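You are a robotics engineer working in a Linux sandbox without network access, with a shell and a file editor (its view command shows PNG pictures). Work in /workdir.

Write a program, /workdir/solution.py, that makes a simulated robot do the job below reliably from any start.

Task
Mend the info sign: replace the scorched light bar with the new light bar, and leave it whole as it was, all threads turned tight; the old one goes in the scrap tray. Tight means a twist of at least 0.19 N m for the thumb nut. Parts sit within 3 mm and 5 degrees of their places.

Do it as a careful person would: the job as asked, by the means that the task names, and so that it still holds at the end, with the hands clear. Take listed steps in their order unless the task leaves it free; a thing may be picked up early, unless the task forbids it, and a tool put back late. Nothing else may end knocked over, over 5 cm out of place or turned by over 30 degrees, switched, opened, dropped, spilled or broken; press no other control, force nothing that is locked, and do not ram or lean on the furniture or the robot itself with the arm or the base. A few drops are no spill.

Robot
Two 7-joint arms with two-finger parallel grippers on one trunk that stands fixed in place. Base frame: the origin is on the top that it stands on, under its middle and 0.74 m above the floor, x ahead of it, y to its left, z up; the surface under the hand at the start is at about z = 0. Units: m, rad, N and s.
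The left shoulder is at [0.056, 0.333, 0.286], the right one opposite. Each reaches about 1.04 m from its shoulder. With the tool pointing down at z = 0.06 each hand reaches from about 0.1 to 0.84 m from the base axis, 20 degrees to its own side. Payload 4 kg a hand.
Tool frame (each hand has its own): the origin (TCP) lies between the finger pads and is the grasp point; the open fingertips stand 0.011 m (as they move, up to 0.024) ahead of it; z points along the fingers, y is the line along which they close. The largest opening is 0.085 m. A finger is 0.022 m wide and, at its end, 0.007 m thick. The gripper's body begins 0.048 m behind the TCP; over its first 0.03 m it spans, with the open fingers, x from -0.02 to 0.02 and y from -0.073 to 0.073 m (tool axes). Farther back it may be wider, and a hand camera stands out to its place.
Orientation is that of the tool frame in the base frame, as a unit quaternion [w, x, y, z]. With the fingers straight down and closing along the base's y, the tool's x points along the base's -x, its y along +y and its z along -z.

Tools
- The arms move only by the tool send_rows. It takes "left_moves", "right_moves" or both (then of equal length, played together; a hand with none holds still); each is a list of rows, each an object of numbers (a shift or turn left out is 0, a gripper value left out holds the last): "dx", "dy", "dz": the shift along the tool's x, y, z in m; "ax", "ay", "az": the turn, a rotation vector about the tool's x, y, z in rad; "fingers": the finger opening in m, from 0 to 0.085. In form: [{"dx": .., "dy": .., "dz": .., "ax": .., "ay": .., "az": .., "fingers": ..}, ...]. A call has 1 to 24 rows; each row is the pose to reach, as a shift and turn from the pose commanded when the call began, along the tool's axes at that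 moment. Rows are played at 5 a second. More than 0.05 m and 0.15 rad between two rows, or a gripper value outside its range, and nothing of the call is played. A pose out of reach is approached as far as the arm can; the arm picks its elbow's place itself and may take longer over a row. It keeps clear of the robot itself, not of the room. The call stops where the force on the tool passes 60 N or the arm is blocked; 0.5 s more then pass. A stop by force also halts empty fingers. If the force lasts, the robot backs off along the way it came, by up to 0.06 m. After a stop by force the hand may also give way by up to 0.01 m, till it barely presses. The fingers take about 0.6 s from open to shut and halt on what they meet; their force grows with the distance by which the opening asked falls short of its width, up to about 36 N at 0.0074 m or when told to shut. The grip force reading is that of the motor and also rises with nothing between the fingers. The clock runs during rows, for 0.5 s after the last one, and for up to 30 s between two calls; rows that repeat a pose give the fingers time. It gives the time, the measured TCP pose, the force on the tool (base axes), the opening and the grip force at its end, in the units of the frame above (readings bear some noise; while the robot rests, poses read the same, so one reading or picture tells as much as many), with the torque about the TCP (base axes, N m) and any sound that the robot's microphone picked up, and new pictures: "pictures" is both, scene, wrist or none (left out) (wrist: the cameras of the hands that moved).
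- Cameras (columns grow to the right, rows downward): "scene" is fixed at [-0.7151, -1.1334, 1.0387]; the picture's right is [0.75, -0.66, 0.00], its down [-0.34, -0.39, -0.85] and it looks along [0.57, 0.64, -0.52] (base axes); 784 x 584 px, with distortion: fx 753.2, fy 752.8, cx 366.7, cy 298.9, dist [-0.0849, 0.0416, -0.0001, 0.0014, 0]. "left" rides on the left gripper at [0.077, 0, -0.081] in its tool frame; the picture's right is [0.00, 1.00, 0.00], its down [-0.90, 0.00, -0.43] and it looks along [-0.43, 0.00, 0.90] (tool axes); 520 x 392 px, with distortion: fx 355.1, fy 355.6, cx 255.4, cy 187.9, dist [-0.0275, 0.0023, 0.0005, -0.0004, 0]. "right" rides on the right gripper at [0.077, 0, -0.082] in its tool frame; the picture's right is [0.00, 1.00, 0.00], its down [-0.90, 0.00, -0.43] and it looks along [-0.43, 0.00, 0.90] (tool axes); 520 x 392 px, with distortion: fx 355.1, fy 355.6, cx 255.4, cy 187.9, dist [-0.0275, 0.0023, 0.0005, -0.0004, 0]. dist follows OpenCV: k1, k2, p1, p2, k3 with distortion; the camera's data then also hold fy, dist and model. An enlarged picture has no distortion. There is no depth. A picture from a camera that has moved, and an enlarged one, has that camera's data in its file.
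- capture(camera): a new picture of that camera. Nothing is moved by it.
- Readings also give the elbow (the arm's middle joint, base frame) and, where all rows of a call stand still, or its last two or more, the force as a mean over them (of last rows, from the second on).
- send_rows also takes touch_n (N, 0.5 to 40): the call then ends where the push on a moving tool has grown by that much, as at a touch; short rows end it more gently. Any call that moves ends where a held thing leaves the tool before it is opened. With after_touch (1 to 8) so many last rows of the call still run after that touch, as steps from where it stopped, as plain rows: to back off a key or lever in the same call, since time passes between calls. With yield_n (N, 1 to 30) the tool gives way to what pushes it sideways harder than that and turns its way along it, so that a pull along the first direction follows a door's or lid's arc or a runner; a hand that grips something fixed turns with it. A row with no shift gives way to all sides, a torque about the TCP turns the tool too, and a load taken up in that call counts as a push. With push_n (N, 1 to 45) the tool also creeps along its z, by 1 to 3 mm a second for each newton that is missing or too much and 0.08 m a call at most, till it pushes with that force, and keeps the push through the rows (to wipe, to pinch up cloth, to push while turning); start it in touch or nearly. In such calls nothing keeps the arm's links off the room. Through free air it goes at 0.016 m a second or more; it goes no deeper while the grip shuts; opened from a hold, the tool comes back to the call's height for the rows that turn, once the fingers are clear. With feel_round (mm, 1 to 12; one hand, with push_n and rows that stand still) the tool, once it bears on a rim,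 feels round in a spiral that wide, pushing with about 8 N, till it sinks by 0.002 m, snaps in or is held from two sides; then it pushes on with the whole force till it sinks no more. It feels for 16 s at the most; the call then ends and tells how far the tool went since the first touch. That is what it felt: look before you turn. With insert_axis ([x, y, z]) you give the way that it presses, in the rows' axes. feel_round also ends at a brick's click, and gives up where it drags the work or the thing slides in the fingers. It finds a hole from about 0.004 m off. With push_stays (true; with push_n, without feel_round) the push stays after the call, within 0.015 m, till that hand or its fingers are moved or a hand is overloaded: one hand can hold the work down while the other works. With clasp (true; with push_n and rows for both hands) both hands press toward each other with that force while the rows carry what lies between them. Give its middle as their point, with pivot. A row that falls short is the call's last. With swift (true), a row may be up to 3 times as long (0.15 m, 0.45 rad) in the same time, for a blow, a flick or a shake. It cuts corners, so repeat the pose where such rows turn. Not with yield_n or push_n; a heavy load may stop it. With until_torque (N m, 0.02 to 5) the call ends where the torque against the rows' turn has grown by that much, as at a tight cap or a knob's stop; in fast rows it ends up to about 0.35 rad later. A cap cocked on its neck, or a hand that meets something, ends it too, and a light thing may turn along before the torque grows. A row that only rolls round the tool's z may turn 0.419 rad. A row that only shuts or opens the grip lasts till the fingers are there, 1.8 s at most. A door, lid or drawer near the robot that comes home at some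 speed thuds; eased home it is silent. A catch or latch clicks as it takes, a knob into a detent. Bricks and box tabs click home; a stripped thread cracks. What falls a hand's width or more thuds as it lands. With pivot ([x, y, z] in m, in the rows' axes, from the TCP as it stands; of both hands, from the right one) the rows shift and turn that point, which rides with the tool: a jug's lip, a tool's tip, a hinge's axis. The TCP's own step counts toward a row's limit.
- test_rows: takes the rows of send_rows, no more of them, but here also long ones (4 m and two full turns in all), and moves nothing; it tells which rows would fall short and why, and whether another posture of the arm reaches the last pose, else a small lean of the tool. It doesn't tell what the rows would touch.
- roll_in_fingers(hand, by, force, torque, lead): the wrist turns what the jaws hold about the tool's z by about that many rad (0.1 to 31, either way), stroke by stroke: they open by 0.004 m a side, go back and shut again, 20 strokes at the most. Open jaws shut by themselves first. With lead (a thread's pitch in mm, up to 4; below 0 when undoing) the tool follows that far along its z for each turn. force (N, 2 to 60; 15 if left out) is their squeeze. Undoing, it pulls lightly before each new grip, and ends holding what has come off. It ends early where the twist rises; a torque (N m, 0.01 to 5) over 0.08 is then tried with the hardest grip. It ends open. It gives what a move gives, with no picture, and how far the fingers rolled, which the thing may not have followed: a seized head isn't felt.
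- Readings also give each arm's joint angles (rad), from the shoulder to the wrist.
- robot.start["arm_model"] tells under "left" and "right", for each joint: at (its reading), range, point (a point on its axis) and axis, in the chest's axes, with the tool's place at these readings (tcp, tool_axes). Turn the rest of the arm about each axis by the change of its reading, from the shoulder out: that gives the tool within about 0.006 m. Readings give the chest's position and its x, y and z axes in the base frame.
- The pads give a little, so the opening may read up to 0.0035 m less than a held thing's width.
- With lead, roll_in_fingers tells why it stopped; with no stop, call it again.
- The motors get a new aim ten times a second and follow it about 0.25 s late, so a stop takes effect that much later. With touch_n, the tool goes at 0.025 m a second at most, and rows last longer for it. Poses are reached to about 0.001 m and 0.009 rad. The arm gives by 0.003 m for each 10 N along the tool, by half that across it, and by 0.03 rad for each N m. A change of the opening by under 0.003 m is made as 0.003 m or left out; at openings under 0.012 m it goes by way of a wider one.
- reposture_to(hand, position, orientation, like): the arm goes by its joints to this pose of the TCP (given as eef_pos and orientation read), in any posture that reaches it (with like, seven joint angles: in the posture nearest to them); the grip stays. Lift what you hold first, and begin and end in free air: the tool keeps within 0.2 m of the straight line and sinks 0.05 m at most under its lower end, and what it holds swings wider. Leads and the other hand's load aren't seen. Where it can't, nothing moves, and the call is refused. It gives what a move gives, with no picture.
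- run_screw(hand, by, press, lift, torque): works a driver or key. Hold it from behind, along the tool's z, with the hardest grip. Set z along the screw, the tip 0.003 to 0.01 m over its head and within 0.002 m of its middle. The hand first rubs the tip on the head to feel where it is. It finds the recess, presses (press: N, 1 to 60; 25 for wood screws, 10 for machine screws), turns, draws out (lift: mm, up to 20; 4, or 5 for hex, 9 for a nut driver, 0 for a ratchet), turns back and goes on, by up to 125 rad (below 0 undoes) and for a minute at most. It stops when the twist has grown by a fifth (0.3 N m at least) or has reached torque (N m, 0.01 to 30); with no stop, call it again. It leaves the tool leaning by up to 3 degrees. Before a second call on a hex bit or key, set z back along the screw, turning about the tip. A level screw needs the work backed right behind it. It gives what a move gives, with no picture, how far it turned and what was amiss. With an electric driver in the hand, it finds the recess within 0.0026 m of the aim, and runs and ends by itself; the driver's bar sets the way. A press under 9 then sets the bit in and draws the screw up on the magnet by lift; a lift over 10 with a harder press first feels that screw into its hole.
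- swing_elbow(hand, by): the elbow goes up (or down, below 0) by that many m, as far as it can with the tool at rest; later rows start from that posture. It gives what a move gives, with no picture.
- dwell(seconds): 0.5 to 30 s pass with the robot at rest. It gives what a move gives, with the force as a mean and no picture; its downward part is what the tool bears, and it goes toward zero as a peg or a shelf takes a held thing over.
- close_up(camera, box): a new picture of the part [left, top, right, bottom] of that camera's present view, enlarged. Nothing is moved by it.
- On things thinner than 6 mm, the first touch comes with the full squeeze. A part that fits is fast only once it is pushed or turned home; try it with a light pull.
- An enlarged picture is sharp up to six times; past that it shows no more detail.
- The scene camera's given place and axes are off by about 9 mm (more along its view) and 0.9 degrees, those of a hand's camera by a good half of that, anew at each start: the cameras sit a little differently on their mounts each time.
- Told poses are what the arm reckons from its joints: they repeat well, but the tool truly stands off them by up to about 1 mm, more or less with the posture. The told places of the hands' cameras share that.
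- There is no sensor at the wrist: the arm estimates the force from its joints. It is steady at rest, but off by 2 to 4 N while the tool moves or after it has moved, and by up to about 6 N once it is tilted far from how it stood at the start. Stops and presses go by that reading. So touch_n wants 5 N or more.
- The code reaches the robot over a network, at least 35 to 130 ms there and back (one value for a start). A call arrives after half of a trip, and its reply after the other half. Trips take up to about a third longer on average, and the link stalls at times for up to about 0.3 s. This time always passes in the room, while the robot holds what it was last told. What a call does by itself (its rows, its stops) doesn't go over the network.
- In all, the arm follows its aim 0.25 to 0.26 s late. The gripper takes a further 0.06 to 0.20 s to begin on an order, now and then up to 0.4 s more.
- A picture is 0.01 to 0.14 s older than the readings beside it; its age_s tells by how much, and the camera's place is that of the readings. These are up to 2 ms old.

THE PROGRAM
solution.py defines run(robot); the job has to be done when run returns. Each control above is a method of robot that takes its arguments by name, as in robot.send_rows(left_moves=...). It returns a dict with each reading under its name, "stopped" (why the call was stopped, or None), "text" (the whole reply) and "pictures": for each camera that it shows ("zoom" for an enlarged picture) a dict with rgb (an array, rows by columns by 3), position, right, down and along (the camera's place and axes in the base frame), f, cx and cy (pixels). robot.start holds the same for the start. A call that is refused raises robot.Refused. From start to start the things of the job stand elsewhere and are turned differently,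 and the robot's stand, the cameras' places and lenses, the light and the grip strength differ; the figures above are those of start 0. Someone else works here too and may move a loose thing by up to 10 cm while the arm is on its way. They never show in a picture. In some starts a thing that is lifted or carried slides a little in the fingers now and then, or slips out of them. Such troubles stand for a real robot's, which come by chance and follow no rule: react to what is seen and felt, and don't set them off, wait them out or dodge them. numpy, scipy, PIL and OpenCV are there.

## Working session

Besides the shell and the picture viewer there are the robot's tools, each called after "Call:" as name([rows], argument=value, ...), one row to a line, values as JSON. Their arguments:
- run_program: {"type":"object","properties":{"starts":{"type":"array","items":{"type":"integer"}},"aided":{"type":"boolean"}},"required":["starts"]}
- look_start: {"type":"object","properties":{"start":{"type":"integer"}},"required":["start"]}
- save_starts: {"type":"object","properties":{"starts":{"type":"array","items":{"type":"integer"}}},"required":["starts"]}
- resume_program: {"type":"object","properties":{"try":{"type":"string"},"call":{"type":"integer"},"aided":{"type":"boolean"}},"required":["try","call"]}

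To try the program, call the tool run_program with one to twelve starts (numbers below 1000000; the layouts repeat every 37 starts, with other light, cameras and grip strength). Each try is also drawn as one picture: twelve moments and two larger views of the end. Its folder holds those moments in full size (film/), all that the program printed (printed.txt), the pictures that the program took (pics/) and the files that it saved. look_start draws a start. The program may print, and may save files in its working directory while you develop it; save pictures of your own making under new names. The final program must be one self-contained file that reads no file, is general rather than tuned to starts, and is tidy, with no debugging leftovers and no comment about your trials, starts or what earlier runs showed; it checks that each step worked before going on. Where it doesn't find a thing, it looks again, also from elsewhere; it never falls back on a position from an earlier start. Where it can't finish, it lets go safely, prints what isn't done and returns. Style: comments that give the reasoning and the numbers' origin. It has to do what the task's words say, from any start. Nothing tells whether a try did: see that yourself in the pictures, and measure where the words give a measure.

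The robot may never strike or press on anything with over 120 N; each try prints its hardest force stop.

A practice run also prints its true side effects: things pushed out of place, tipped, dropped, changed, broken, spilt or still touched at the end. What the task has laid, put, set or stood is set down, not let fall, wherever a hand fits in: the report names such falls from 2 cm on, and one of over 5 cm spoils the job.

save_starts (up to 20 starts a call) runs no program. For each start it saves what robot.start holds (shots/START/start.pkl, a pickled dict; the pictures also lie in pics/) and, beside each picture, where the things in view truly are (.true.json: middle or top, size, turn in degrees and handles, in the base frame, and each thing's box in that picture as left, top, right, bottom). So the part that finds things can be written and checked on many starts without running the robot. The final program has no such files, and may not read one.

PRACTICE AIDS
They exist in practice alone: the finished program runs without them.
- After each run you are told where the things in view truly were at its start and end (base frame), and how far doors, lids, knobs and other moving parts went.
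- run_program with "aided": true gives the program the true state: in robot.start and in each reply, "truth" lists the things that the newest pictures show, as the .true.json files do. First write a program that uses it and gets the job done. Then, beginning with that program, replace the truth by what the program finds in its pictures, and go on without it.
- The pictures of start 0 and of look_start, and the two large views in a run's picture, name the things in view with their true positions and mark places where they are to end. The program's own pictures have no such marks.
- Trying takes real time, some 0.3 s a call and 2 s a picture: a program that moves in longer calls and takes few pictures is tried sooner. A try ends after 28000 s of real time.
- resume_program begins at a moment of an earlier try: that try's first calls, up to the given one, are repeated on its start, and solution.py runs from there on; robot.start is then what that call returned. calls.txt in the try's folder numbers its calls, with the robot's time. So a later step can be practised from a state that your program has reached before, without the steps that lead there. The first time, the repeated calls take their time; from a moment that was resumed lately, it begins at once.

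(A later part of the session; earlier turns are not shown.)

Call:
run_program(starts=[268,269,270,271,272,273,274,275,276,277,278,279], aided=true)

```text
start 268: the program ran to its end; ended at 793 s after 321 calls; force stops 0; side effects: none; picture: runs/075_start268/film.png
truly, at the start (base frame, m): sign housing middle [0.342, 0.19, 0.027], turned -25.0 degrees; new light bar middle [0.232, -0.197, 0.008], turned 117.0 degrees; sign face middle [0.342, 0.19, 0.047], turned -25.0 degrees; sign frame middle [0.342, 0.19, 0.047], turned -25.0 degrees; thumb nut middle [0.211, 0.253, 0.053], turned -25.0 degrees; thumb nut middle [0.473, 0.128, 0.053], turned -25.0 degrees; scrap top [0.456, -0.216, 0.004], turned 148.0 degrees; scrap tray middle [0.456, -0.216, 0.014], turned 148.0 degrees; repair leaflet middle [0.727, 0.14, 0.133], turned -92.0 degrees
truly, at the end (base frame, m): sign housing middle [0.342, 0.19, 0.027], turned -25.0 degrees; new light bar middle [0.419, -0.029, 0.008], turned 150.0 degrees; sign face middle [0.342, 0.19, 0.047], turned -25.0 degrees; sign frame middle [0.342, 0.19, 0.047], turned -25.0 degrees; thumb nut middle [0.211, 0.252, 0.053], turned -25.0 degrees; scrap top [0.456, -0.216, 0.004], turned 148.0 degrees; scrap tray middle [0.456, -0.216, 0.014], turned 148.0 degrees; repair leaflet middle [0.734, 0.139, 0.133], turned -92.0 degrees
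nut at leaflet recovered
bar at leaflet recovered
The sign is mended.

start 269: the program ran to its end; ended at 726 s after 302 calls; force stops 0; side effects: none; picture: runs/075_start269/film.png
truly, at the start (base frame, m): sign housing middle [0.288, -0.102, 0.027], turned -51.0 degrees; sign face middle [0.288, -0.102, 0.047], turned -51.0 degrees; sign frame middle [0.288, -0.102, 0.047], turned -51.0 degrees; thumb nut middle [0.198, 0.012, 0.053], turned -51.0 degrees; thumb nut middle [0.379, -0.215, 0.053], turned -51.0 degrees; scrap top [0.386, -0.525, 0.004], turned 108.0 degrees; repair leaflet middle [0.644, -0.242, 0.133], turned -94.0 degrees; scrap tray middle [0.386, -0.525, 0.014], turned 108.0 degrees
truly, at the end (base frame, m): sign housing middle [0.288, -0.102, 0.027], turned -52.0 degrees; new light bar middle [0.401, 0.09, 0.008], turned -60.0 degrees; sign face middle [0.288, -0.102, 0.047], turned -52.0 degrees; sign frame middle [0.288, -0.102, 0.047], turned -52.0 degrees; thumb nut middle [0.198, 0.012, 0.053], turned -52.0 degrees; thumb nut middle [0.399, -0.31, 0.008], turned 39.0 degrees; scrap top [0.386, -0.525, 0.004], turned 108.0 degrees; repair leaflet middle [0.648, -0.243, 0.133], turned -94.0 degrees
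nut at leaflet recovered
bar at wall recovered
The sign is mended.

start 270: the program ran to its end; ended at 1039 s after 445 calls; force stops 0; side effects: none; picture: runs/075_start270/film.png
truly, at the start (base frame, m): sign housing middle [0.473, -0.125, 0.027], turned 71.0 degrees; new light bar middle [0.746, -0.097, 0.008], turned 103.0 degrees; sign face middle [0.473, -0.125, 0.047], turned 71.0 degrees; sign frame middle [0.473, -0.125, 0.047], turned 71.0 degrees; thumb nut middle [0.425, -0.262, 0.053], turned 71.0 degrees; thumb nut middle [0.522, 0.011, 0.053], turned 71.0 degrees; scrap top [0.763, 0.089, 0.004], turned -168.0 degrees
truly, at the end (base frame, m): sign housing middle [0.474, -0.125, 0.027], turned 71.0 degrees; new light bar middle [0.46, 0.13, 0.008], turned 0.0 degrees; sign face middle [0.474, -0.125, 0.047], turned 71.0 degrees; sign frame middle [0.474, -0.125, 0.047], turned 71.0 degrees; thumb nut middle [0.425, -0.262, 0.053], turned 71.0 degrees; thumb nut middle [0.26, -0.151, 0.008], turned -162.0 degrees; scrap top [0.763, 0.089, 0.004], turned -168.0 degrees; repair leaflet middle [0.699, 0.325, 0.133], turned -3.0 degrees; scrap tray middle [0.763, 0.089, 0.014], turned -168.0 degrees
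  trouble the thumb nut slipped out of the fingers
nut at leaflet recovered
bar at leaflet recovered
The sign is mended.

start 271: the program ran to its end; ended at 1209 s after 519 calls; force stops 0; side effects: none; picture: runs/075_start271/film.png
truly, at the start (base frame, m): sign housing middle [0.334, -0.128, 0.027], turned -34.0 degrees; new light bar middle [0.176, -0.511, 0.008], turned -108.0 degrees; sign face middle [0.334, -0.128, 0.047], turned -34.0 degrees; sign frame middle [0.334, -0.128, 0.047], turned -34.0 degrees; thumb nut middle [0.213, -0.047, 0.053], turned -34.0 degrees; thumb nut middle [0.454, -0.208, 0.053], turned -34.0 degrees; scrap top [0.435, -0.475, 0.004], turned 94.0 degrees; repair leaflet middle [0.696, -0.123, 0.133], turned -85.0 degrees; scrap tray middle [0.435, -0.475, 0.014], turned 94.0 degrees
truly, at the end (base frame, m): sign housing middle [0.333, -0.127, 0.027], turned -34.0 degrees; new light bar middle [0.36, 0.111, 0.008], turned -180.0 degrees; sign face middle [0.333, -0.127, 0.047], turned -34.0 degrees; sign frame middle [0.333, -0.127, 0.047], turned -34.0 degrees; thumb nut middle [0.212, -0.047, 0.053], turned -34.0 degrees; thumb nut middle [0.439, 0.03, 0.008], turned 51.0 degrees; repair leaflet middle [0.701, -0.122, 0.133], turned -85.0 degrees
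nut at leaflet recovered
side bar at leaflet recovered
The sign is mended.

start 272: the program ran to its end; ended at 730 s after 309 calls; force stops 0; side effects: none; picture: runs/075_start272/film.png
truly, at the start (base frame, m): sign housing middle [0.296, 0.168, 0.027], turned -126.0 degrees; new light bar middle [0.197, -0.233, 0.008], turned 104.0 degrees; sign face middle [0.296, 0.168, 0.047], turned -126.0 degrees; sign frame middle [0.296, 0.168, 0.047], turned -126.0 degrees; thumb nut middle [0.382, 0.285, 0.053], turned -126.0 degrees; thumb nut middle [0.211, 0.051, 0.053], turned -126.0 degrees; scrap top [0.354, -0.24, 0.004], turned -122.0 degrees; repair leaflet middle [0.68, -0.029, 0.133], turned -76.0 degrees; scrap tray middle [0.354, -0.24, 0.014], turned -122.0 degrees
truly, at the end (base frame, m): sign housing middle [0.296, 0.168, 0.027], turned -127.0 degrees; new light bar middle [0.36, -0.03, 0.008], turned -150.0 degrees; sign face middle [0.296, 0.168, 0.047], turned -127.0 degrees; sign frame middle [0.296, 0.168, 0.047], turned -127.0 degrees; thumb nut middle [0.501, -0.309, 0.008], turned -121.0 degrees; scrap top [0.354, -0.24, 0.004], turned -122.0 degrees; scrap tray middle [0.354, -0.24, 0.014], turned -122.0 degrees; repair leaflet middle [0.683, -0.027, 0.133], turned -76.0 degrees
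nut at leaflet recovered
bar at wall recovered
The sign is mended.

start 273: the program ran to its end; ended at 855 s after 335 calls; force stops 0; side effects: none; picture: runs/075_start273/film.png
truly, at the start (base frame, m): sign housing middle [0.432, -0.092, 0.027], turned -82.0 degrees; new light bar middle [0.219, -0.164, 0.008], turned -49.0 degrees; sign face middle [0.432, -0.092, 0.047], turned -82.0 degrees; sign frame middle [0.432, -0.092, 0.047], turned -82.0 degrees; thumb nut middle [0.412, 0.051, 0.053], turned -82.0 degrees; thumb nut middle [0.452, -0.236, 0.053], turned -82.0 degrees; scrap top [0.274, -0.45, 0.004], turned 100.0 degrees; repair leaflet middle [0.696, -0.012, 0.133], turned -97.0 degrees; scrap tray middle [0.274, -0.45, 0.014], turned 100.0 degrees
truly, at the end (base frame, m): sign housing middle [0.433, -0.092, 0.027], turned -82.0 degrees; new light bar middle [0.479, 0.229, 0.008], turned 90.0 degrees; sign face middle [0.433, -0.092, 0.047], turned -82.0 degrees; sign frame middle [0.433, -0.092, 0.047], turned -82.0 degrees; thumb nut middle [0.412, 0.051, 0.053], turned -82.0 degrees; thumb nut middle [0.299, 0.109, 0.008], turned 39.0 degrees; scrap top [0.274, -0.45, 0.004], turned 100.0 degrees; repair leaflet middle [0.7, -0.014, 0.133], turned -98.0 degrees
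nut at leaflet recovered
bar at leaflet recovered
The sign is mended.

start 274: the program ran to its end; ended at 872 s after 367 calls; force stops 0; side effects: none; picture: runs/075_start274/film.png
truly, at the start (base frame, m): sign housing middle [0.257, -0.05, 0.027], turned -121.0 degrees; new light bar middle [0.147, -0.626, 0.008], turned -47.0 degrees; sign face middle [0.257, -0.05, 0.047], turned -121.0 degrees; sign frame middle [0.257, -0.05, 0.047], turned -121.0 degrees; thumb nut middle [0.331, 0.075, 0.053], turned -121.0 degrees; thumb nut middle [0.183, -0.175, 0.053], turned -121.0 degrees; scrap top [0.266, -0.346, 0.004], turned -177.0 degrees; repair leaflet middle [0.57, -0.174, 0.133], turned -78.0 degrees; scrap tray middle [0.266, -0.346, 0.014], turned -177.0 degrees
truly, at the end (base frame, m): sign housing middle [0.256, -0.05, 0.027], turned -121.0 degrees; new light bar middle [0.36, -0.551, 0.008], turned 150.0 degrees; sign face middle [0.256, -0.05, 0.047], turned -121.0 degrees; sign frame middle [0.256, -0.05, 0.047], turned -121.0 degrees; thumb nut middle [0.331, 0.074, 0.053], turned -121.0 degrees; thumb nut middle [0.382, 0.19, 0.008], turned 147.0 degrees; scrap top [0.266, -0.346, 0.004], turned -177.0 degrees; scrap tray middle [0.266, -0.346, 0.014], turned -177.0 degrees; repair leaflet middle [0.572, -0.173, 0.133], turned -78.0 degrees
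nut at leaflet recovered
  trouble the new bar slipped out of the fingers
bar at leaflet recovered
The sign is mended.

start 275: the program ran to its end; ended at 751 s after 305 calls; force stops 0; side effects: none; picture: runs/075_start275/film.png
truly, at the start (base frame, m): sign housing middle [0.352, 0.152, 0.027], turned -102.0 degrees; new light bar middle [0.265, -0.278, 0.008], turned -114.0 degrees; sign face middle [0.352, 0.152, 0.047], turned -102.0 degrees; sign frame middle [0.352, 0.152, 0.047], turned -102.0 degrees; thumb nut middle [0.382, 0.294, 0.053], turned -102.0 degrees; thumb nut middle [0.322, 0.01, 0.053], turned -102.0 degrees; scrap top [0.428, -0.283, 0.004], turned -103.0 degrees; scrap tray middle [0.428, -0.283, 0.014], turned -103.0 degrees; repair leaflet middle [0.678, 0.01, 0.133], turned -91.0 degrees
truly, at the end (base frame, m): sign housing middle [0.351, 0.152, 0.027], turned -102.0 degrees; new light bar middle [0.541, -0.45, 0.008], turned -120.0 degrees; sign face middle [0.351, 0.152, 0.047], turned -102.0 degrees; sign frame middle [0.351, 0.152, 0.047], turned -102.0 degrees; thumb nut middle [0.382, 0.294, 0.053], turned -102.0 degrees; thumb nut middle [0.44, -0.07, 0.008], turned -137.0 degrees; scrap top [0.428, -0.283, 0.004], turned -103.0 degrees; scrap tray middle [0.428, -0.283, 0.014], turned -103.0 degrees
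nut at leaflet recovered
bar at leaflet recovered
The sign is mended.

start 276: the program ran to its end; ended at 768 s after 314 calls; force stops 0; side effects: none; picture: runs/075_start276/film.png
truly, at the start (base frame, m): sign housing middle [0.281, -0.065, 0.027], turned -37.0 degrees; new light bar middle [0.233, -0.369, 0.008], turned 138.0 degrees; sign face middle [0.281, -0.065, 0.047], turned -37.0 degrees; sign frame middle [0.281, -0.065, 0.047], turned -37.0 degrees; thumb nut middle [0.165, 0.022, 0.053], turned -37.0 degrees; thumb nut middle [0.397, -0.151, 0.053], turned -37.0 degrees; scrap top [0.426, -0.378, 0.004], turned -85.0 degrees; repair leaflet middle [0.632, -0.078, 0.133], turned -93.0 degrees; scrap tray middle [0.426, -0.378, 0.014], turned -85.0 degrees
truly, at the end (base frame, m): sign housing middle [0.281, -0.065, 0.027], turned -37.0 degrees; new light bar middle [0.4, 0.19, 0.008], turned -90.0 degrees; sign face middle [0.281, -0.065, 0.047], turned -37.0 degrees; sign frame middle [0.281, -0.065, 0.047], turned -37.0 degrees; thumb nut middle [0.165, 0.022, 0.053], turned -37.0 degrees; thumb nut middle [0.299, -0.27, 0.008], turned 44.0 degrees; scrap top [0.426, -0.378, 0.004], turned -85.0 degrees; repair leaflet middle [0.637, -0.078, 0.133], turned -93.0 degrees
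nut at leaflet recovered
bar at leaflet recovered
The sign is mended.

start 277: the program ran to its end; ended at 775 s after 329 calls; force stops 0; side effects: none; picture: runs/075_start277/film.png
truly, at the start (base frame, m): sign housing middle [0.245, -0.098, 0.027], turned -107.0 degrees; new light bar middle [0.31, -0.34, 0.008], turned -165.0 degrees; sign face middle [0.245, -0.098, 0.047], turned -107.0 degrees; sign frame middle [0.245, -0.098, 0.047], turned -107.0 degrees; thumb nut middle [0.287, 0.041, 0.053], turned -107.0 degrees; thumb nut middle [0.203, -0.237, 0.053], turned -107.0 degrees; scrap top [0.313, -0.479, 0.004], turned -10.0 degrees; repair leaflet middle [0.607, -0.233, 0.133], turned -83.0 degrees; scrap tray middle [0.313, -0.479, 0.014], turned -10.0 degrees
truly, at the end (base frame, m): sign housing middle [0.245, -0.098, 0.027], turned -107.0 degrees; new light bar middle [0.381, 0.15, 0.008], turned 0.0 degrees; sign face middle [0.245, -0.098, 0.047], turned -107.0 degrees; sign frame middle [0.245, -0.098, 0.047], turned -107.0 degrees; thumb nut middle [0.287, 0.041, 0.053], turned -107.0 degrees; thumb nut middle [0.5, -0.63, 0.008], turned 144.0 degrees; scrap top [0.313, -0.479, 0.004], turned -10.0 degrees; repair leaflet middle [0.611, -0.232, 0.133], turned -82.0 degrees
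nut at leaflet recovered
bar at leaflet recovered
The sign is mended.

start 278: the program ran to its end; ended at 885 s after 352 calls; force stops 0; side effects: none; picture: runs/075_start278/film.png
truly, at the start (base frame, m): sign housing middle [0.339, 0.005, 0.027], turned -107.0 degrees; new light bar middle [0.235, -0.307, 0.008], turned -140.0 degrees; sign face middle [0.339, 0.005, 0.047], turned -107.0 degrees; sign frame middle [0.339, 0.005, 0.047], turned -107.0 degrees; thumb nut middle [0.381, 0.143, 0.053], turned -107.0 degrees; thumb nut middle [0.296, -0.134, 0.053], turned -107.0 degrees; scrap top [0.395, -0.337, 0.004], turned -86.0 degrees; scrap tray middle [0.395, -0.337, 0.014], turned -86.0 degrees; repair leaflet middle [0.634, -0.112, 0.133], turned -81.0 degrees
truly, at the end (base frame, m): sign housing middle [0.338, 0.005, 0.027], turned -107.0 degrees; new light bar middle [0.402, 0.25, 0.008], turned 0.0 degrees; sign face middle [0.338, 0.005, 0.047], turned -107.0 degrees; sign frame middle [0.338, 0.005, 0.047], turned -107.0 degrees; thumb nut middle [0.381, 0.143, 0.053], turned -107.0 degrees; thumb nut middle [0.582, -0.51, 0.008], turned 56.0 degrees; scrap top [0.395, -0.337, 0.004], turned -86.0 degrees; repair leaflet middle [0.636, -0.112, 0.133], turned -82.0 degrees
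nut at leaflet recovered
bar at leaflet recovered
The sign is mended.

start 279: the program ran to its end; ended at 858 s after 345 calls; force stops 0; side effects: none; picture: runs/075_start279/film.png
truly, at the start (base frame, m): sign housing middle [0.363, 0.186, 0.027], turned -146.0 degrees; new light bar middle [0.083, -0.111, 0.008], turned -93.0 degrees; sign face middle [0.363, 0.186, 0.047], turned -146.0 degrees; sign frame middle [0.363, 0.186, 0.047], turned -146.0 degrees; thumb nut middle [0.483, 0.266, 0.053], turned -146.0 degrees; thumb nut middle [0.242, 0.105, 0.053], turned -146.0 degrees; scrap top [0.339, -0.246, 0.004], turned 98.0 degrees; repair leaflet middle [0.661, 0.078, 0.133], turned -90.0 degrees; scrap tray middle [0.339, -0.246, 0.014], turned 98.0 degrees
truly, at the end (base frame, m): sign housing middle [0.363, 0.185, 0.027], turned -146.0 degrees; new light bar middle [0.481, -0.051, 0.008], turned -90.0 degrees; sign face middle [0.363, 0.185, 0.047], turned -146.0 degrees; sign frame middle [0.363, 0.185, 0.047], turned -146.0 degrees; thumb nut middle [0.483, 0.266, 0.053], turned -146.0 degrees; thumb nut middle [0.421, -0.031, 0.008], turned -135.0 degrees; scrap top [0.339, -0.246, 0.004], turned 98.0 degrees; repair leaflet middle [0.664, 0.078, 0.133], turned -89.0 degrees; scrap tray middle [0.339, -0.246, 0.014], turned 98.0 degrees
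nut at leaflet recovered
bar at leaflet recovered
The sign is mended.
```

```bash
cd /workdir; grep -c "== draw_out" runs/075_*/log.txt | tr '\n' ' '; grep -h TROUBLE runs/075_*/log.txt | cut -c12-120 | sort | uniq -c; python dev/build.py final; awk 'length>118' solution.py; python -m pyflakes solution.py 2>&1 | head
```

```text
runs/075_start268/log.txt:2 runs/075_start269/log.txt:2 runs/075_start270/log.txt:2 runs/075_start271/log.txt:2 runs/075_start272/log.txt:2 runs/075_start273/log.txt:2 runs/075_start274/log.txt:2 runs/075_start275/log.txt:1 runs/075_start276/log.txt:2 runs/075_start277/log.txt:2 runs/075_start278/log.txt:2 runs/075_start279/log.txt:2       1  EXPTROUBLE the new bar slipped out of the fingers
      1  EXPTROUBLE the thumb nut slipped out of the fingers
      1  TROUBLE the new bar slipped out of the fingers
      1  TROUBLE the thumb nut slipped out of the fingers
2035 lines
python3.13: No module named pyflakes
```

Call:
run_program(starts=[280,281,282,283,284,285,286,287,288,289,290,291])

```text
start 280: the program ran to its end; ended at 1014 s after 486 calls; force stops 0; side effects: none; picture: runs/076_start280/film.png
truly, at the start (base frame, m): sign housing middle [0.335, -0.208, 0.027], turned -66.0 degrees; new light bar middle [0.188, -0.578, 0.008], turned 9.0 degrees; sign face middle [0.335, -0.208, 0.047], turned -66.0 degrees; sign frame middle [0.335, -0.208, 0.047], turned -66.0 degrees; thumb nut middle [0.276, -0.075, 0.053], turned -66.0 degrees; thumb nut middle [0.394, -0.341, 0.053], turned -66.0 degrees; scrap top [0.417, -0.565, 0.004], turned -103.0 degrees; scrap tray middle [0.417, -0.565, 0.014], turned -103.0 degrees; repair leaflet middle [0.659, -0.171, 0.133], turned -101.0 degrees
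truly, at the end (base frame, m): sign housing middle [0.335, -0.206, 0.027], turned -66.0 degrees; sign face middle [0.335, -0.206, 0.047], turned -66.0 degrees; sign frame middle [0.335, -0.205, 0.047], turned -66.0 degrees; thumb nut middle [0.276, -0.073, 0.053], turned -58.0 degrees; thumb nut middle [0.394, -0.338, 0.053], turned -84.0 degrees; scorched light bar middle [0.417, -0.565, 0.012], turned -103.0 degrees; scrap top [0.417, -0.565, 0.004], turned -103.0 degrees
Setback: the new bar isn't where it was.
A thumb nut is tight: it bore 0.43 N m.
A thumb nut is tight: it bore 0.51 N m.
The sign is mended.

start 281: the program ran to its end; ended at 970 s after 448 calls; force stops 0; side effects: none; picture: runs/076_start281/film.png
truly, at the start (base frame, m): sign housing middle [0.268, -0.048, 0.027], turned -138.0 degrees; new light bar middle [0.17, -0.583, 0.008], turned -74.0 degrees; sign face middle [0.268, -0.048, 0.047], turned -138.0 degrees; sign frame middle [0.268, -0.048, 0.047], turned -138.0 degrees; thumb nut middle [0.376, 0.05, 0.053], turned -138.0 degrees; thumb nut middle [0.161, -0.145, 0.053], turned -138.0 degrees; scrap top [0.399, -0.496, 0.004], turned -90.0 degrees; scrap tray middle [0.399, -0.496, 0.014], turned -90.0 degrees; repair leaflet middle [0.602, -0.211, 0.133], turned -100.0 degrees
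truly, at the end (base frame, m): sign housing middle [0.272, -0.048, 0.027], turned -138.0 degrees; sign face middle [0.272, -0.048, 0.047], turned -138.0 degrees; sign frame middle [0.273, -0.048, 0.047], turned -138.0 degrees; thumb nut middle [0.38, 0.049, 0.053], turned -47.0 degrees; thumb nut middle [0.164, -0.145, 0.053], turned -28.0 degrees; scorched light bar middle [0.4, -0.495, 0.012], turned 90.0 degrees; scrap top [0.399, -0.496, 0.004], turned -90.0 degrees
A thumb nut is tight: it bore 0.55 N m.
A thumb nut is tight: it bore 0.59 N m.
The sign is mended.

start 282: the program ran to its end; ended at 1005 s after 486 calls; force stops 0; side effects: none; picture: runs/076_start282/film.png
truly, at the start (base frame, m): sign housing middle [0.358, -0.058, 0.027], turned -66.0 degrees; new light bar middle [0.291, -0.386, 0.008], turned 45.0 degrees; sign face middle [0.358, -0.058, 0.047], turned -66.0 degrees; sign frame middle [0.358, -0.058, 0.047], turned -66.0 degrees; thumb nut middle [0.298, 0.074, 0.053], turned -66.0 degrees; thumb nut middle [0.418, -0.19, 0.053], turned -66.0 degrees; scrap top [0.507, -0.386, 0.004], turned -105.0 degrees; repair leaflet middle [0.628, -0.003, 0.133], turned -92.0 degrees; scrap tray middle [0.507, -0.386, 0.014], turned -105.0 degrees
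truly, at the end (base frame, m): sign housing middle [0.355, -0.056, 0.027], turned -66.0 degrees; sign face middle [0.355, -0.057, 0.047], turned -66.0 degrees; sign frame middle [0.355, -0.057, 0.047], turned -66.0 degrees; thumb nut middle [0.296, 0.076, 0.053], turned 90.0 degrees; thumb nut middle [0.414, -0.189, 0.053], turned 19.0 degrees; scorched light bar middle [0.508, -0.387, 0.012], turned -105.0 degrees; scrap top [0.507, -0.386, 0.004], turned -105.0 degrees
Setback: the thumb nut slipped out of the fingers.
A thumb nut is tight: it bore 0.48 N m.
A thumb nut is tight: it bore 0.46 N m.
The sign is mended.

start 283: the program ran to its end; ended at 1006 s after 466 calls; force stops 0; side effects: none; picture: runs/076_start283/film.png
truly, at the start (base frame, m): sign housing middle [0.411, 0.208, 0.027], turned -91.0 degrees; new light bar middle [0.093, -0.141, 0.008], turned 71.0 degrees; sign face middle [0.411, 0.208, 0.047], turned -91.0 degrees; sign frame middle [0.411, 0.208, 0.047], turned -91.0 degrees; thumb nut middle [0.414, 0.353, 0.053], turned -91.0 degrees; thumb nut middle [0.408, 0.063, 0.053], turned -91.0 degrees; scrap top [0.369, -0.106, 0.004], turned -81.0 degrees; scrap tray middle [0.369, -0.106, 0.014], turned -81.0 degrees; repair leaflet middle [0.691, 0.086, 0.133], turned -97.0 degrees
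truly, at the end (base frame, m): sign housing middle [0.413, 0.209, 0.027], turned -91.0 degrees; sign face middle [0.413, 0.208, 0.047], turned -91.0 degrees; sign frame middle [0.413, 0.208, 0.047], turned -91.0 degrees; thumb nut middle [0.415, 0.354, 0.053], turned -77.0 degrees; thumb nut middle [0.411, 0.064, 0.053], turned 9.0 degrees; scorched light bar middle [0.369, -0.106, 0.012], turned -80.0 degrees; scrap top [0.369, -0.106, 0.004], turned -81.0 degrees
Setback: the frame slipped out of the fingers.
A thumb nut is tight: it bore 0.66 N m.
A thumb nut is tight: it bore 0.66 N m.
The sign is mended.

start 284: the program ran to its end; ended at 942 s after 465 calls; force stops 0; side effects: none; picture: runs/076_start284/film.png
truly, at the start (base frame, m): sign housing middle [0.313, -0.103, 0.027], turned -57.0 degrees; new light bar middle [0.161, -0.402, 0.008], turned 71.0 degrees; sign face middle [0.313, -0.103, 0.047], turned -57.0 degrees; sign frame middle [0.313, -0.103, 0.047], turned -57.0 degrees; thumb nut middle [0.234, 0.019, 0.053], turned -57.0 degrees; thumb nut middle [0.392, -0.224, 0.053], turned -57.0 degrees; scrap top [0.464, -0.502, 0.004], turned 82.0 degrees; scrap tray middle [0.464, -0.502, 0.014], turned 82.0 degrees; repair leaflet middle [0.675, -0.327, 0.133], turned -84.0 degrees
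truly, at the end (base frame, m): sign housing middle [0.314, -0.101, 0.027], turned -58.0 degrees; sign face middle [0.314, -0.101, 0.047], turned -58.0 degrees; sign frame middle [0.314, -0.101, 0.047], turned -57.0 degrees; thumb nut middle [0.236, 0.021, 0.053], turned 165.0 degrees; thumb nut middle [0.392, -0.223, 0.053], turned 72.0 degrees; scorched light bar middle [0.464, -0.503, 0.012], turned -98.0 degrees; scrap top [0.464, -0.502, 0.004], turned 82.0 degrees
A thumb nut is tight: it bore 0.61 N m.
A thumb nut is tight: it bore 0.54 N m.
The sign is mended.

start 285: the program ran to its end; ended at 1364 s after 601 calls; force stops 0; side effects: none; picture: runs/076_start285/film.png
truly, at the start (base frame, m): sign housing middle [0.42, -0.046, 0.027], turned -119.0 degrees; new light bar middle [0.251, -0.373, 0.008], turned 135.0 degrees; sign face middle [0.42, -0.046, 0.047], turned -119.0 degrees; sign frame middle [0.42, -0.046, 0.047], turned -119.0 degrees; thumb nut middle [0.49, 0.081, 0.053], turned -119.0 degrees; thumb nut middle [0.35, -0.173, 0.053], turned -119.0 degrees; scrap top [0.449, -0.463, 0.004], turned -66.0 degrees; scrap tray middle [0.449, -0.463, 0.014], turned -66.0 degrees; repair leaflet middle [0.735, -0.164, 0.133], turned -90.0 degrees
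truly, at the end (base frame, m): sign housing middle [0.378, -0.141, 0.027], turned -116.0 degrees; sign face middle [0.378, -0.141, 0.047], turned -116.0 degrees; sign frame middle [0.378, -0.141, 0.047], turned -116.0 degrees; thumb nut middle [0.322, 0.13, 0.008], turned -42.0 degrees; thumb nut middle [0.315, -0.271, 0.059], turned -92.0 degrees; scorched light bar middle [0.45, -0.462, 0.012], turned 114.0 degrees; scrap top [0.449, -0.463, 0.004], turned -66.0 degrees
Setback: the scorched bar slipped out of the fingers.
Setback: the nut's thread hasn't taken.
Setback: the left arm met something on its way.
Setback: the thumb nut slipped out of the fingers.
Setback: the fingers didn't close on the thumb nut.
Setback: the fingers didn't close on the thumb nut.
Setback: the fingers didn't close on the thumb nut.
Setback: the fingers didn't close on the thumb nut.
Setback: the thumb nut wasn't found.
Not done: screw a thumb nut tight; screw a thumb nut tight; put the sign back where it stood; clear the hands.

start 286: the program ran to its end; ended at 1184 s after 584 calls; force stops 0; side effects: none; picture: runs/076_start286/film.png
truly, at the start (base frame, m): sign housing middle [0.283, 0.176, 0.027], turned -110.0 degrees; new light bar middle [0.154, -0.112, 0.008], turned -39.0 degrees; sign face middle [0.283, 0.176, 0.047], turned -110.0 degrees; sign frame middle [0.283, 0.176, 0.047], turned -110.0 degrees; thumb nut middle [0.333, 0.312, 0.053], turned -110.0 degrees; thumb nut middle [0.233, 0.039, 0.053], turned -110.0 degrees; scrap top [0.443, -0.23, 0.004], turned -87.0 degrees; repair leaflet middle [0.627, 0.061, 0.133], turned -87.0 degrees; scrap tray middle [0.443, -0.23, 0.014], turned -87.0 degrees
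truly, at the end (base frame, m): sign housing middle [0.281, 0.177, 0.027], turned -109.0 degrees; sign face middle [0.282, 0.177, 0.047], turned -109.0 degrees; sign frame middle [0.282, 0.176, 0.047], turned -109.0 degrees; thumb nut middle [0.329, 0.314, 0.053], turned 49.0 degrees; thumb nut middle [0.233, 0.04, 0.053], turned -40.0 degrees; scorched light bar middle [0.444, -0.228, 0.012], turned -87.0 degrees; scrap top [0.443, -0.23, 0.004], turned -87.0 degrees
Setback: the thumb nut slipped out of the fingers.
Setback: the thumb nut slipped out of the fingers.
A thumb nut is tight: it bore 0.52 N m.
A thumb nut is tight: it bore 0.56 N m.
The sign is mended.

start 287: the program ran to its end; ended at 1054 s after 487 calls; force stops 0; side effects: none; picture: runs/076_start287/film.png
truly, at the start (base frame, m): sign housing middle [0.38, 0.097, 0.027], turned -82.0 degrees; new light bar middle [0.173, -0.151, 0.008], turned 81.0 degrees; sign face middle [0.38, 0.097, 0.047], turned -82.0 degrees; sign frame middle [0.38, 0.097, 0.047], turned -82.0 degrees; thumb nut middle [0.36, 0.241, 0.053], turned -82.0 degrees; thumb nut middle [0.401, -0.047, 0.053], turned -82.0 degrees; scrap top [0.441, -0.258, 0.004], turned 137.0 degrees; scrap tray middle [0.441, -0.258, 0.014], turned 137.0 degrees; repair leaflet middle [0.664, 0.125, 0.133], turned -87.0 degrees
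truly, at the end (base frame, m): sign housing middle [0.379, 0.096, 0.027], turned -82.0 degrees; sign face middle [0.379, 0.096, 0.047], turned -83.0 degrees; sign frame middle [0.378, 0.097, 0.047], turned -83.0 degrees; thumb nut middle [0.36, 0.24, 0.053], turned 66.0 degrees; thumb nut middle [0.397, -0.048, 0.053], turned 91.0 degrees; scorched light bar middle [0.443, -0.259, 0.012], turned -43.0 degrees; scrap top [0.441, -0.258, 0.004], turned 137.0 degrees
Setback: the frame slipped out of the fingers.
A thumb nut is tight: it bore 0.62 N m.
A thumb nut is tight: it bore 0.54 N m.
The sign is mended.

start 288: the program ran to its end; ended at 982 s after 487 calls; force stops 0; side effects: none; picture: runs/076_start288/film.png
truly, at the start (base frame, m): sign housing middle [0.266, -0.072, 0.027], turned -134.0 degrees; new light bar middle [0.22, -0.465, 0.008], turned -152.0 degrees; sign face middle [0.266, -0.072, 0.047], turned -134.0 degrees; sign frame middle [0.266, -0.072, 0.047], turned -134.0 degrees; thumb nut middle [0.366, 0.033, 0.053], turned -134.0 degrees; thumb nut middle [0.165, -0.177, 0.053], turned -134.0 degrees; scrap top [0.388, -0.441, 0.004], turned -91.0 degrees; repair leaflet middle [0.671, -0.086, 0.133], turned -92.0 degrees; scrap tray middle [0.388, -0.441, 0.014], turned -91.0 degrees
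truly, at the end (base frame, m): sign housing middle [0.266, -0.072, 0.027], turned -134.0 degrees; sign face middle [0.266, -0.072, 0.047], turned -134.0 degrees; sign frame middle [0.266, -0.072, 0.047], turned -134.0 degrees; thumb nut middle [0.367, 0.033, 0.053], turned 94.0 degrees; thumb nut middle [0.166, -0.177, 0.053], turned -143.0 degrees; scorched light bar middle [0.389, -0.44, 0.012], turned 89.0 degrees; scrap top [0.388, -0.441, 0.004], turned -91.0 degrees
A thumb nut is tight: it bore 0.45 N m.
A thumb nut is tight: it bore 0.50 N m.
The sign is mended.

start 289: the program ran to its end; ended at 1000 s after 459 calls; force stops 0; side effects: none; picture: runs/076_start289/film.png
truly, at the start (base frame, m): sign housing middle [0.368, 0.079, 0.027], turned -68.0 degrees; new light bar middle [0.119, -0.181, 0.008], turned 55.0 degrees; sign face middle [0.368, 0.079, 0.047], turned -68.0 degrees; sign frame middle [0.368, 0.079, 0.047], turned -68.0 degrees; thumb nut middle [0.313, 0.214, 0.053], turned -68.0 degrees; thumb nut middle [0.423, -0.055, 0.053], turned -68.0 degrees; scrap top [0.366, -0.26, 0.004], turned -64.0 degrees; repair leaflet middle [0.636, -0.019, 0.133], turned -88.0 degrees; scrap tray middle [0.366, -0.26, 0.014], turned -64.0 degrees
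truly, at the end (base frame, m): sign housing middle [0.367, 0.08, 0.027], turned -68.0 degrees; sign face middle [0.367, 0.08, 0.047], turned -68.0 degrees; sign frame middle [0.367, 0.08, 0.047], turned -68.0 degrees; thumb nut middle [0.313, 0.215, 0.053], turned -64.0 degrees; thumb nut middle [0.421, -0.055, 0.053], turned 91.0 degrees; scorched light bar middle [0.366, -0.259, 0.012], turned -64.0 degrees; scrap top [0.366, -0.26, 0.004], turned -64.0 degrees
A thumb nut is tight: it bore 0.49 N m.
A thumb nut is tight: it bore 0.48 N m.
The sign is mended.

start 290: the program ran to its end; ended at 941 s after 478 calls; force stops 0; side effects: none; picture: runs/076_start290/film.png
truly, at the start (base frame, m): sign housing middle [0.421, 0.156, 0.027], turned -99.0 degrees; new light bar middle [0.224, -0.085, 0.008], turned -26.0 degrees; sign face middle [0.421, 0.156, 0.047], turned -99.0 degrees; sign frame middle [0.421, 0.156, 0.047], turned -99.0 degrees; thumb nut middle [0.444, 0.299, 0.053], turned -99.0 degrees; thumb nut middle [0.397, 0.013, 0.053], turned -99.0 degrees; scrap top [0.415, -0.285, 0.004], turned -88.0 degrees; scrap tray middle [0.415, -0.285, 0.014], turned -88.0 degrees; repair leaflet middle [0.665, 0.008, 0.133], turned -87.0 degrees
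truly, at the end (base frame, m): sign housing middle [0.42, 0.156, 0.027], turned -100.0 degrees; sign face middle [0.42, 0.156, 0.047], turned -100.0 degrees; sign frame middle [0.42, 0.157, 0.047], turned -100.0 degrees; thumb nut middle [0.444, 0.299, 0.053], turned -57.0 degrees; thumb nut middle [0.396, 0.013, 0.053], turned 94.0 degrees; scorched light bar middle [0.415, -0.285, 0.012], turned -88.0 degrees; scrap top [0.415, -0.285, 0.004], turned -88.0 degrees
Setback: the light bar doesn't sit in its seat.
A thumb nut is tight: it bore 0.58 N m.
A thumb nut is tight: it bore 0.57 N m.
The sign is mended.

start 291: the program ran to its end; ended at 939 s after 450 calls; force stops 0; side effects: none; picture: runs/076_start291/film.png
truly, at the start (base frame, m): sign housing middle [0.404, 0.067, 0.027], turned -110.0 degrees; new light bar middle [0.147, -0.188, 0.008], turned -175.0 degrees; sign face middle [0.404, 0.067, 0.047], turned -110.0 degrees; sign frame middle [0.404, 0.067, 0.047], turned -110.0 degrees; thumb nut middle [0.453, 0.204, 0.053], turned -110.0 degrees; thumb nut middle [0.355, -0.069, 0.053], turned -110.0 degrees; scrap top [0.428, -0.25, 0.004], turned -1.0 degrees; scrap tray middle [0.428, -0.25, 0.014], turned -1.0 degrees; repair leaflet middle [0.689, -0.011, 0.133], turned -94.0 degrees
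truly, at the end (base frame, m): sign housing middle [0.403, 0.068, 0.027], turned -110.0 degrees; sign face middle [0.403, 0.068, 0.047], turned -110.0 degrees; sign frame middle [0.403, 0.067, 0.047], turned -110.0 degrees; thumb nut middle [0.453, 0.204, 0.053], turned 118.0 degrees; thumb nut middle [0.352, -0.068, 0.053], turned -94.0 degrees; scorched light bar middle [0.429, -0.25, 0.012], turned 178.0 degrees; scrap top [0.428, -0.25, 0.004], turned -1.0 degrees
A thumb nut is tight: it bore 0.66 N m.
A thumb nut is tight: it bore 0.64 N m.
The sign is mended.
```

```bash
cd /workdir; cp solution.py dev/final_076.py; rm -rf src_076; cp -r src src_076; ls runs/076_start285/pics | grep png | tail -75 | tr '\n' ' '; echo; sed -n 400,520p runs/076_start285/calls.txt | cut -c1-210; cat dev/mont.py
```

```text
368_left.png 370_left.png 372_left.png 379_left.png 382_left.png 394_left.png 396_left.png 398_left.png 400_left.png 409_left.png 411_left.png 428_left.png 434_left.png 439_right.png 441_right.png 443_right.png 446_right.png 448_right.png 450_right.png 455_left.png 457_left.png 469_right.png 471_right.png 473_right.png 475_right.png 477_right.png 479_right.png 484_left.png 490_right.png 495_left.png 497_left.png 499_left.png 501_left.png 503_left.png 511_left.png 517_right.png 519_right.png 524_left.png 529_right.png 531_right.png 533_right.png 539_left.png 541_left.png 552_right.png 554_right.png 556_right.png 558_right.png 561_right.png 563_right.png 565_right.png 567_right.png 569_right.png 574_left.png 576_left.png 584_left.png 588_right.png 591_right.png 596_left.png 601_right.png 603_right.png 605_right.png 610_left.png 615_right.png 621_left.png 626_right.png 631_left.png 636_right.png 640_left.png 642_left.png 644_left.png 647_left.png 652_right.png 654_right.png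 656_right.png 658_right.png 
400 873.0 s capture
401 875.5 s reposture_to
402 878.0 s reposture_to
403 884.2 s reposture_to
404 890.4 s reposture_to
405 890.5 s capture
406 891.5 s send_rows
407 891.7 s capture
408 893.2 s send_rows
409 895.3 s send_rows
410 896.5 s send_rows
411 898.0 s send_rows
412 898.8 s send_rows
413 900.3 s send_rows
414 903.7 s reposture_to
415 907.1 s reposture_to
416 911.6 s reposture_to
417 916.1 s reposture_to
418 916.2 s capture
419 924.0 s reposture_to
420 924.1 s capture
421 926.9 s reposture_to
422 927.0 s capture
423 934.9 s reposture_to
424 935.0 s capture
425 941.1 s reposture_to
426 941.2 s capture
427 947.4 s reposture_to
428 947.5 s capture
429 950.7 s reposture_to
430 953.7 s reposture_to
431 956.7 s reposture_to
432 959.8 s reposture_to
433 959.9 s capture
434 963.2 s reposture_to
435 966.3 s reposture_to
436 968.9 s reposture_to
437 971.5 s reposture_to
438 971.6 s capture
439 974.5 s reposture_to
440 977.3 s reposture_to
441 980.5 s reposture_to
442 983.8 s reposture_to
443 983.9 s capture
444 986.0 s reposture_to
445 986.1 s capture
446 993.9 s reposture_to
447 994.0 s capture
448 995.8 s reposture_to
449 995.9 s capture
450 997.1 s send_rows
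451 997.2 s capture
452 998.7 s send_rows
453 1000.9 s send_rows
454 1002.1 s send_rows
455 1003.9 s send_rows
456 1004.9 s send_rows
457 1006.3 s send_rows
458 1008.9 s reposture_to
459 1009.0 s capture
460 1012.8 s reposture_to
461 1016.4 s reposture_to
462 1021.1 s reposture_to
463 1025.8 s reposture_to
464 1026.0 s capture
465 1028.7 s reposture_to
466 1028.8 s capture
467 1033.4 s reposture_to
468 1036.2 s reposture_to
469 1039.4 s reposture_to
470 1042.8 s reposture_to
471 1042.9 s capture
472 1046.4 s reposture_to
473 1049.8 s reposture_to
474 1052.6 s reposture_to
475 1055.2 s reposture_to
476 1055.4 s capture
477 1059.8 s reposture_to
478 1060.0 s capture
479 1064.2 s reposture_to
480 1064.3 s capture
481 1066.7 s reposture_to
482 1069.0 s reposture_to
483 1075.2 s reposture_to
484 1081.4 s reposture_to
485 1081.5 s capture
486 1082.5 s send_rows
487 1082.7 s capture
488 1084.2 s send_rows
489 1086.3 s send_rows
490 1087.8 s send_rows
491 1089.2 s send_rows
492 1090.0 s send_rows
493 1091.5 s send_rows
494 1095.0 s reposture_to
495 1098.4 s reposture_to
496 1103.0 s reposture_to
497 1107.7 s reposture_to
498 1107.8 s capture
499 1115.7 s reposture_to
500 1115.8 s capture
501 1118.6 s reposture_to
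502 1118.7 s capture
503 1126.4 s reposture_to
504 1126.5 s capture
505 1132.6 s reposture_to
506 1132.8 s capture
507 1139.5 s reposture_to
508 1139.6 s capture
509 1145.8 s reposture_to
510 1145.9 s capture
511 1148.1 s reposture_to
512 1148.2 s capture
513 1152.4 s reposture_to
514 1152.5 s capture
515 1155.0 s reposture_to
516 1157.6 s reposture_to
517 1163.0 s reposture_to
518 1168.2 s reposture_to
519 1168.3 s capture
520 1169.4 s send_rows
"mont.py RUN lo hi: montage of a run's hand pictures with numbers lo..hi -> dev/m.jpg"
import sys,glob,os,cv2,numpy as np
d='/workdir/runs/'+sys.argv[1]; lo,hi=int(sys.argv[2]),int(sys.argv[3])
fs=sorted(glob.glob(d+'/pics/*.png'),key=lambda f:int(os.path.basename(f).split('_')[0]))
T=[]
for f in fs:
    n=int(os.path.basename(f).split('_')[0])
    if lo<=n<=hi:
        im=cv2.resize(cv2.imread(f),(260,196),interpolation=cv2.INTER_AREA); cv2.putText(im,os.path.basename(f)[:-4],(4,16),0,.55,(0,0,255),2); T.append(im)
while len(T)%7: T.append(0*T[0])
cv2.imwrite('/workdir/dev/m.jpg',np.vstack([np.hstack(T[i:i+7]) for i in range(0,len(T),7)]),[1,88])
```

View /workdir/runs/076_start285/film.png

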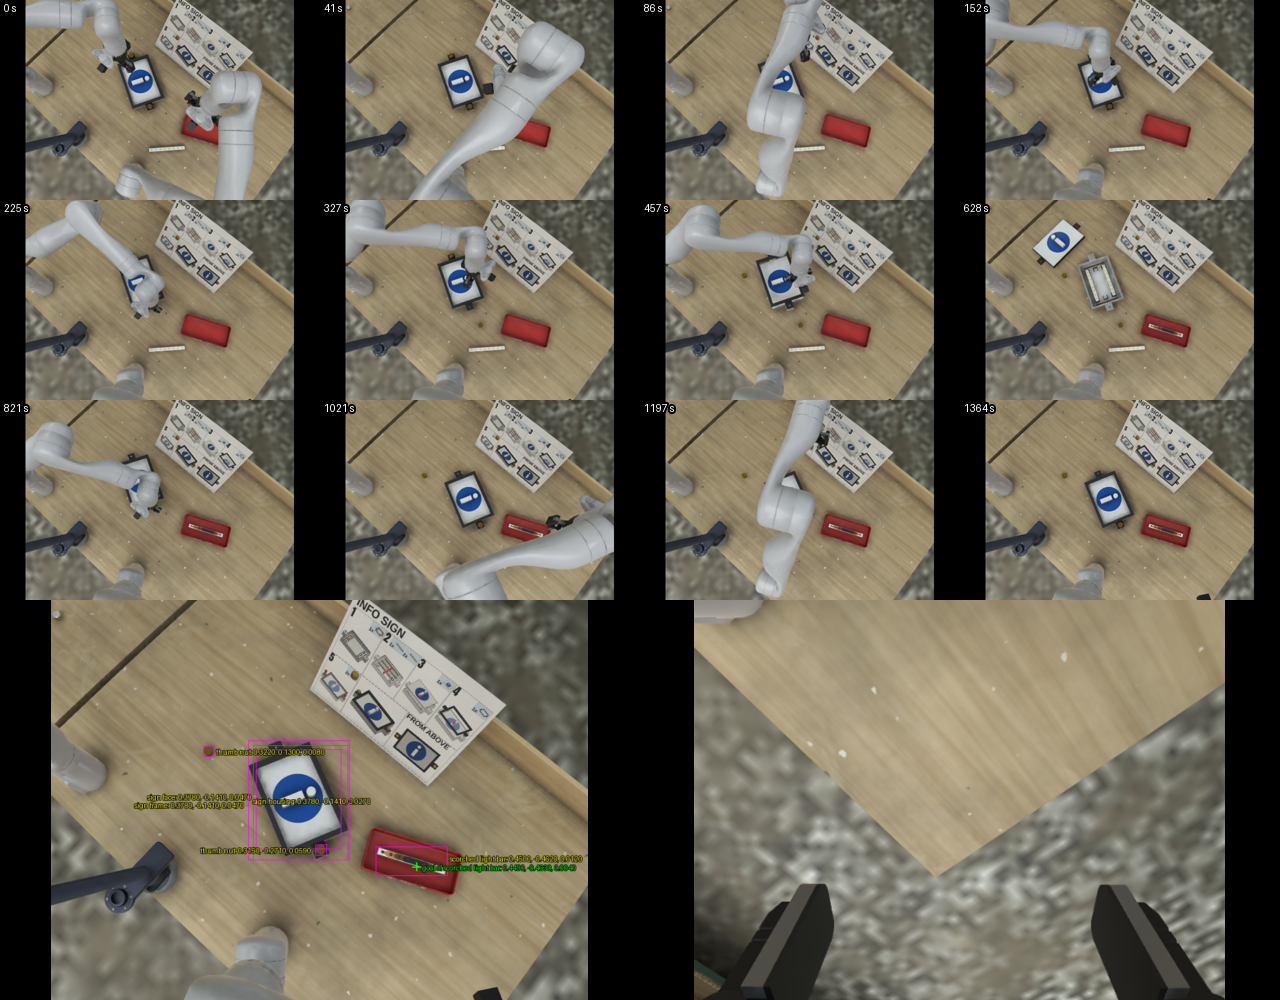

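```bash
cd /workdir; sed -n 345,402p runs/076_start285/calls.txt | tr '\n' ';'; python dev/mont.py 076_start285 394 503; echo; grep -h -A3 "== is_loose" runs/0[5-7]*/log.txt | head -20 | cut -c1-220
```

```text
345 763.5 s send_rows;346 764.8 s send_rows;347 764.9 s capture;348 765.9 s send_rows;349 766.0 s capture;350 768.0 s reposture_to;351 768.1 s capture;352 769.2 s send_rows;353 769.3 s capture;354 770.6 s send_rows;355 772.8 s send_rows;356 773.8 s send_rows;357 775.1 s send_rows;358 776.2 s send_rows;359 781.5 s reposture_to;360 786.9 s reposture_to;361 787.0 s capture;362 788.8 s send_rows;363 788.9 s capture;364 789.8 s send_rows;365 790.6 s send_rows;366 791.4 s send_rows;367 792.3 s send_rows;368 794.0 s send_rows;369 800.6 s send_rows;370 801.5 s reposture_to;371 802.6 s send_rows;372 807.1 s send_rows;373 814.8 s send_rows;374 821.4 s send_rows;375 822.3 s reposture_to;376 823.4 s send_rows;377 824.4 s send_rows;378 826.3 s reposture_to;379 826.4 s capture;380 828.5 s send_rows;381 829.6 s send_rows;382 831.9 s send_rows;383 833.3 s send_rows;384 835.6 s reposture_to;385 835.7 s capture;386 838.6 s reposture_to;387 841.5 s reposture_to;388 844.3 s reposture_to;389 846.9 s reposture_to;390 847.0 s capture;391 852.2 s reposture_to;392 852.3 s capture;393 860.2 s reposture_to;394 860.3 s capture;395 866.6 s reposture_to;396 866.7 s capture;397 868.5 s reposture_to;398 868.7 s capture;399 872.9 s reposture_to;400 873.0 s capture;401 875.5 s reposture_to;402 878.0 s reposture_to;
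 351  727.9 == is_loose left
 352  728.9     L send 2x{'dz': -0.0025}  -> (348.6 -171.3 84.4 | -0.24 -0.22 3.21) F [-0.8 -2.5 -6.6] Tz 0.0 w 0.0248 q [ 0.64  1.02 -0.87  1.29  0.79  1.18  1.52]  
 353  729.6     L send 1x{'dz': 0.0025}  -> (348.6 -171.3 84.4 | -0.24 -0.22 3.21) F [-1.8 -0.1 -1. ] Tz -0.01 w 0.0248 q [ 0.64  1.02 -0.87  1.29  0.79  1.18  1.52]  
 353  729.6    is_loose = 0.0
--
 462  969.1 == is_loose left
 463  970.1     L send 2x{'dz': -0.0025}  -> (490.1 82.3 84.8 | -0.03 -0.11 33.24) F [-0.9 -1.  -5.9] Tz 0.21 w 0.024 q [ 0.01  0.9  -0.91  1.62  0.81  1.04  1.39]  
 464  970.9     L send 1x{'dz': 0.0025}  -> (490.1 82.3 84.8 | -0.03 -0.11 33.24) F [-2.8  0.4  0.6] Tz 0.21 w 0.024 q [ 0.01  0.9  -0.91  1.62  0.81  1.04  1.39]  
 464  970.9    is_loose = 0.0
--
 514 1110.1 == is_loose left
 515 1111.1     L send 2x{'dz': -0.0025}  -> (487.6 83.4 84.8 | 0.18 -0.31 -97.22) F [-3.5 -1.7 -6.7] Tz -0.17 w 0.024 q [ 1.14  0.93  1.1   1.68 -0.92  1.13 -1.21]  
 516 1111.8     L send 1x{'dz': 0.0025}  -> (487.6 83.4 84.8 | 0.18 -0.31 -97.29) F [-2.  -2.5 -0.2] Tz -0.14 w 0.024 q [ 1.14  0.93  1.1   1.68 -0.92  1.13 -1.21]  
 516 1111.8    is_loose = 0.0
--
 518 1120.3 == is_loose left
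 519 1121.3     L send 2x{'dz': -0.0025}  -> (487.6 84.0 86.1 | 0.17 -0.15 -97.87) F [-0.8  0.  -0.4] Tz 0.01 w 0.0248 q [ 1.14  0.93  1.1   1.68 -0.91  1.13 -1.2 ]  
 519 1121.3    is_loose = 1.0
 519 1121.3 == lift left thumb nut
--
```

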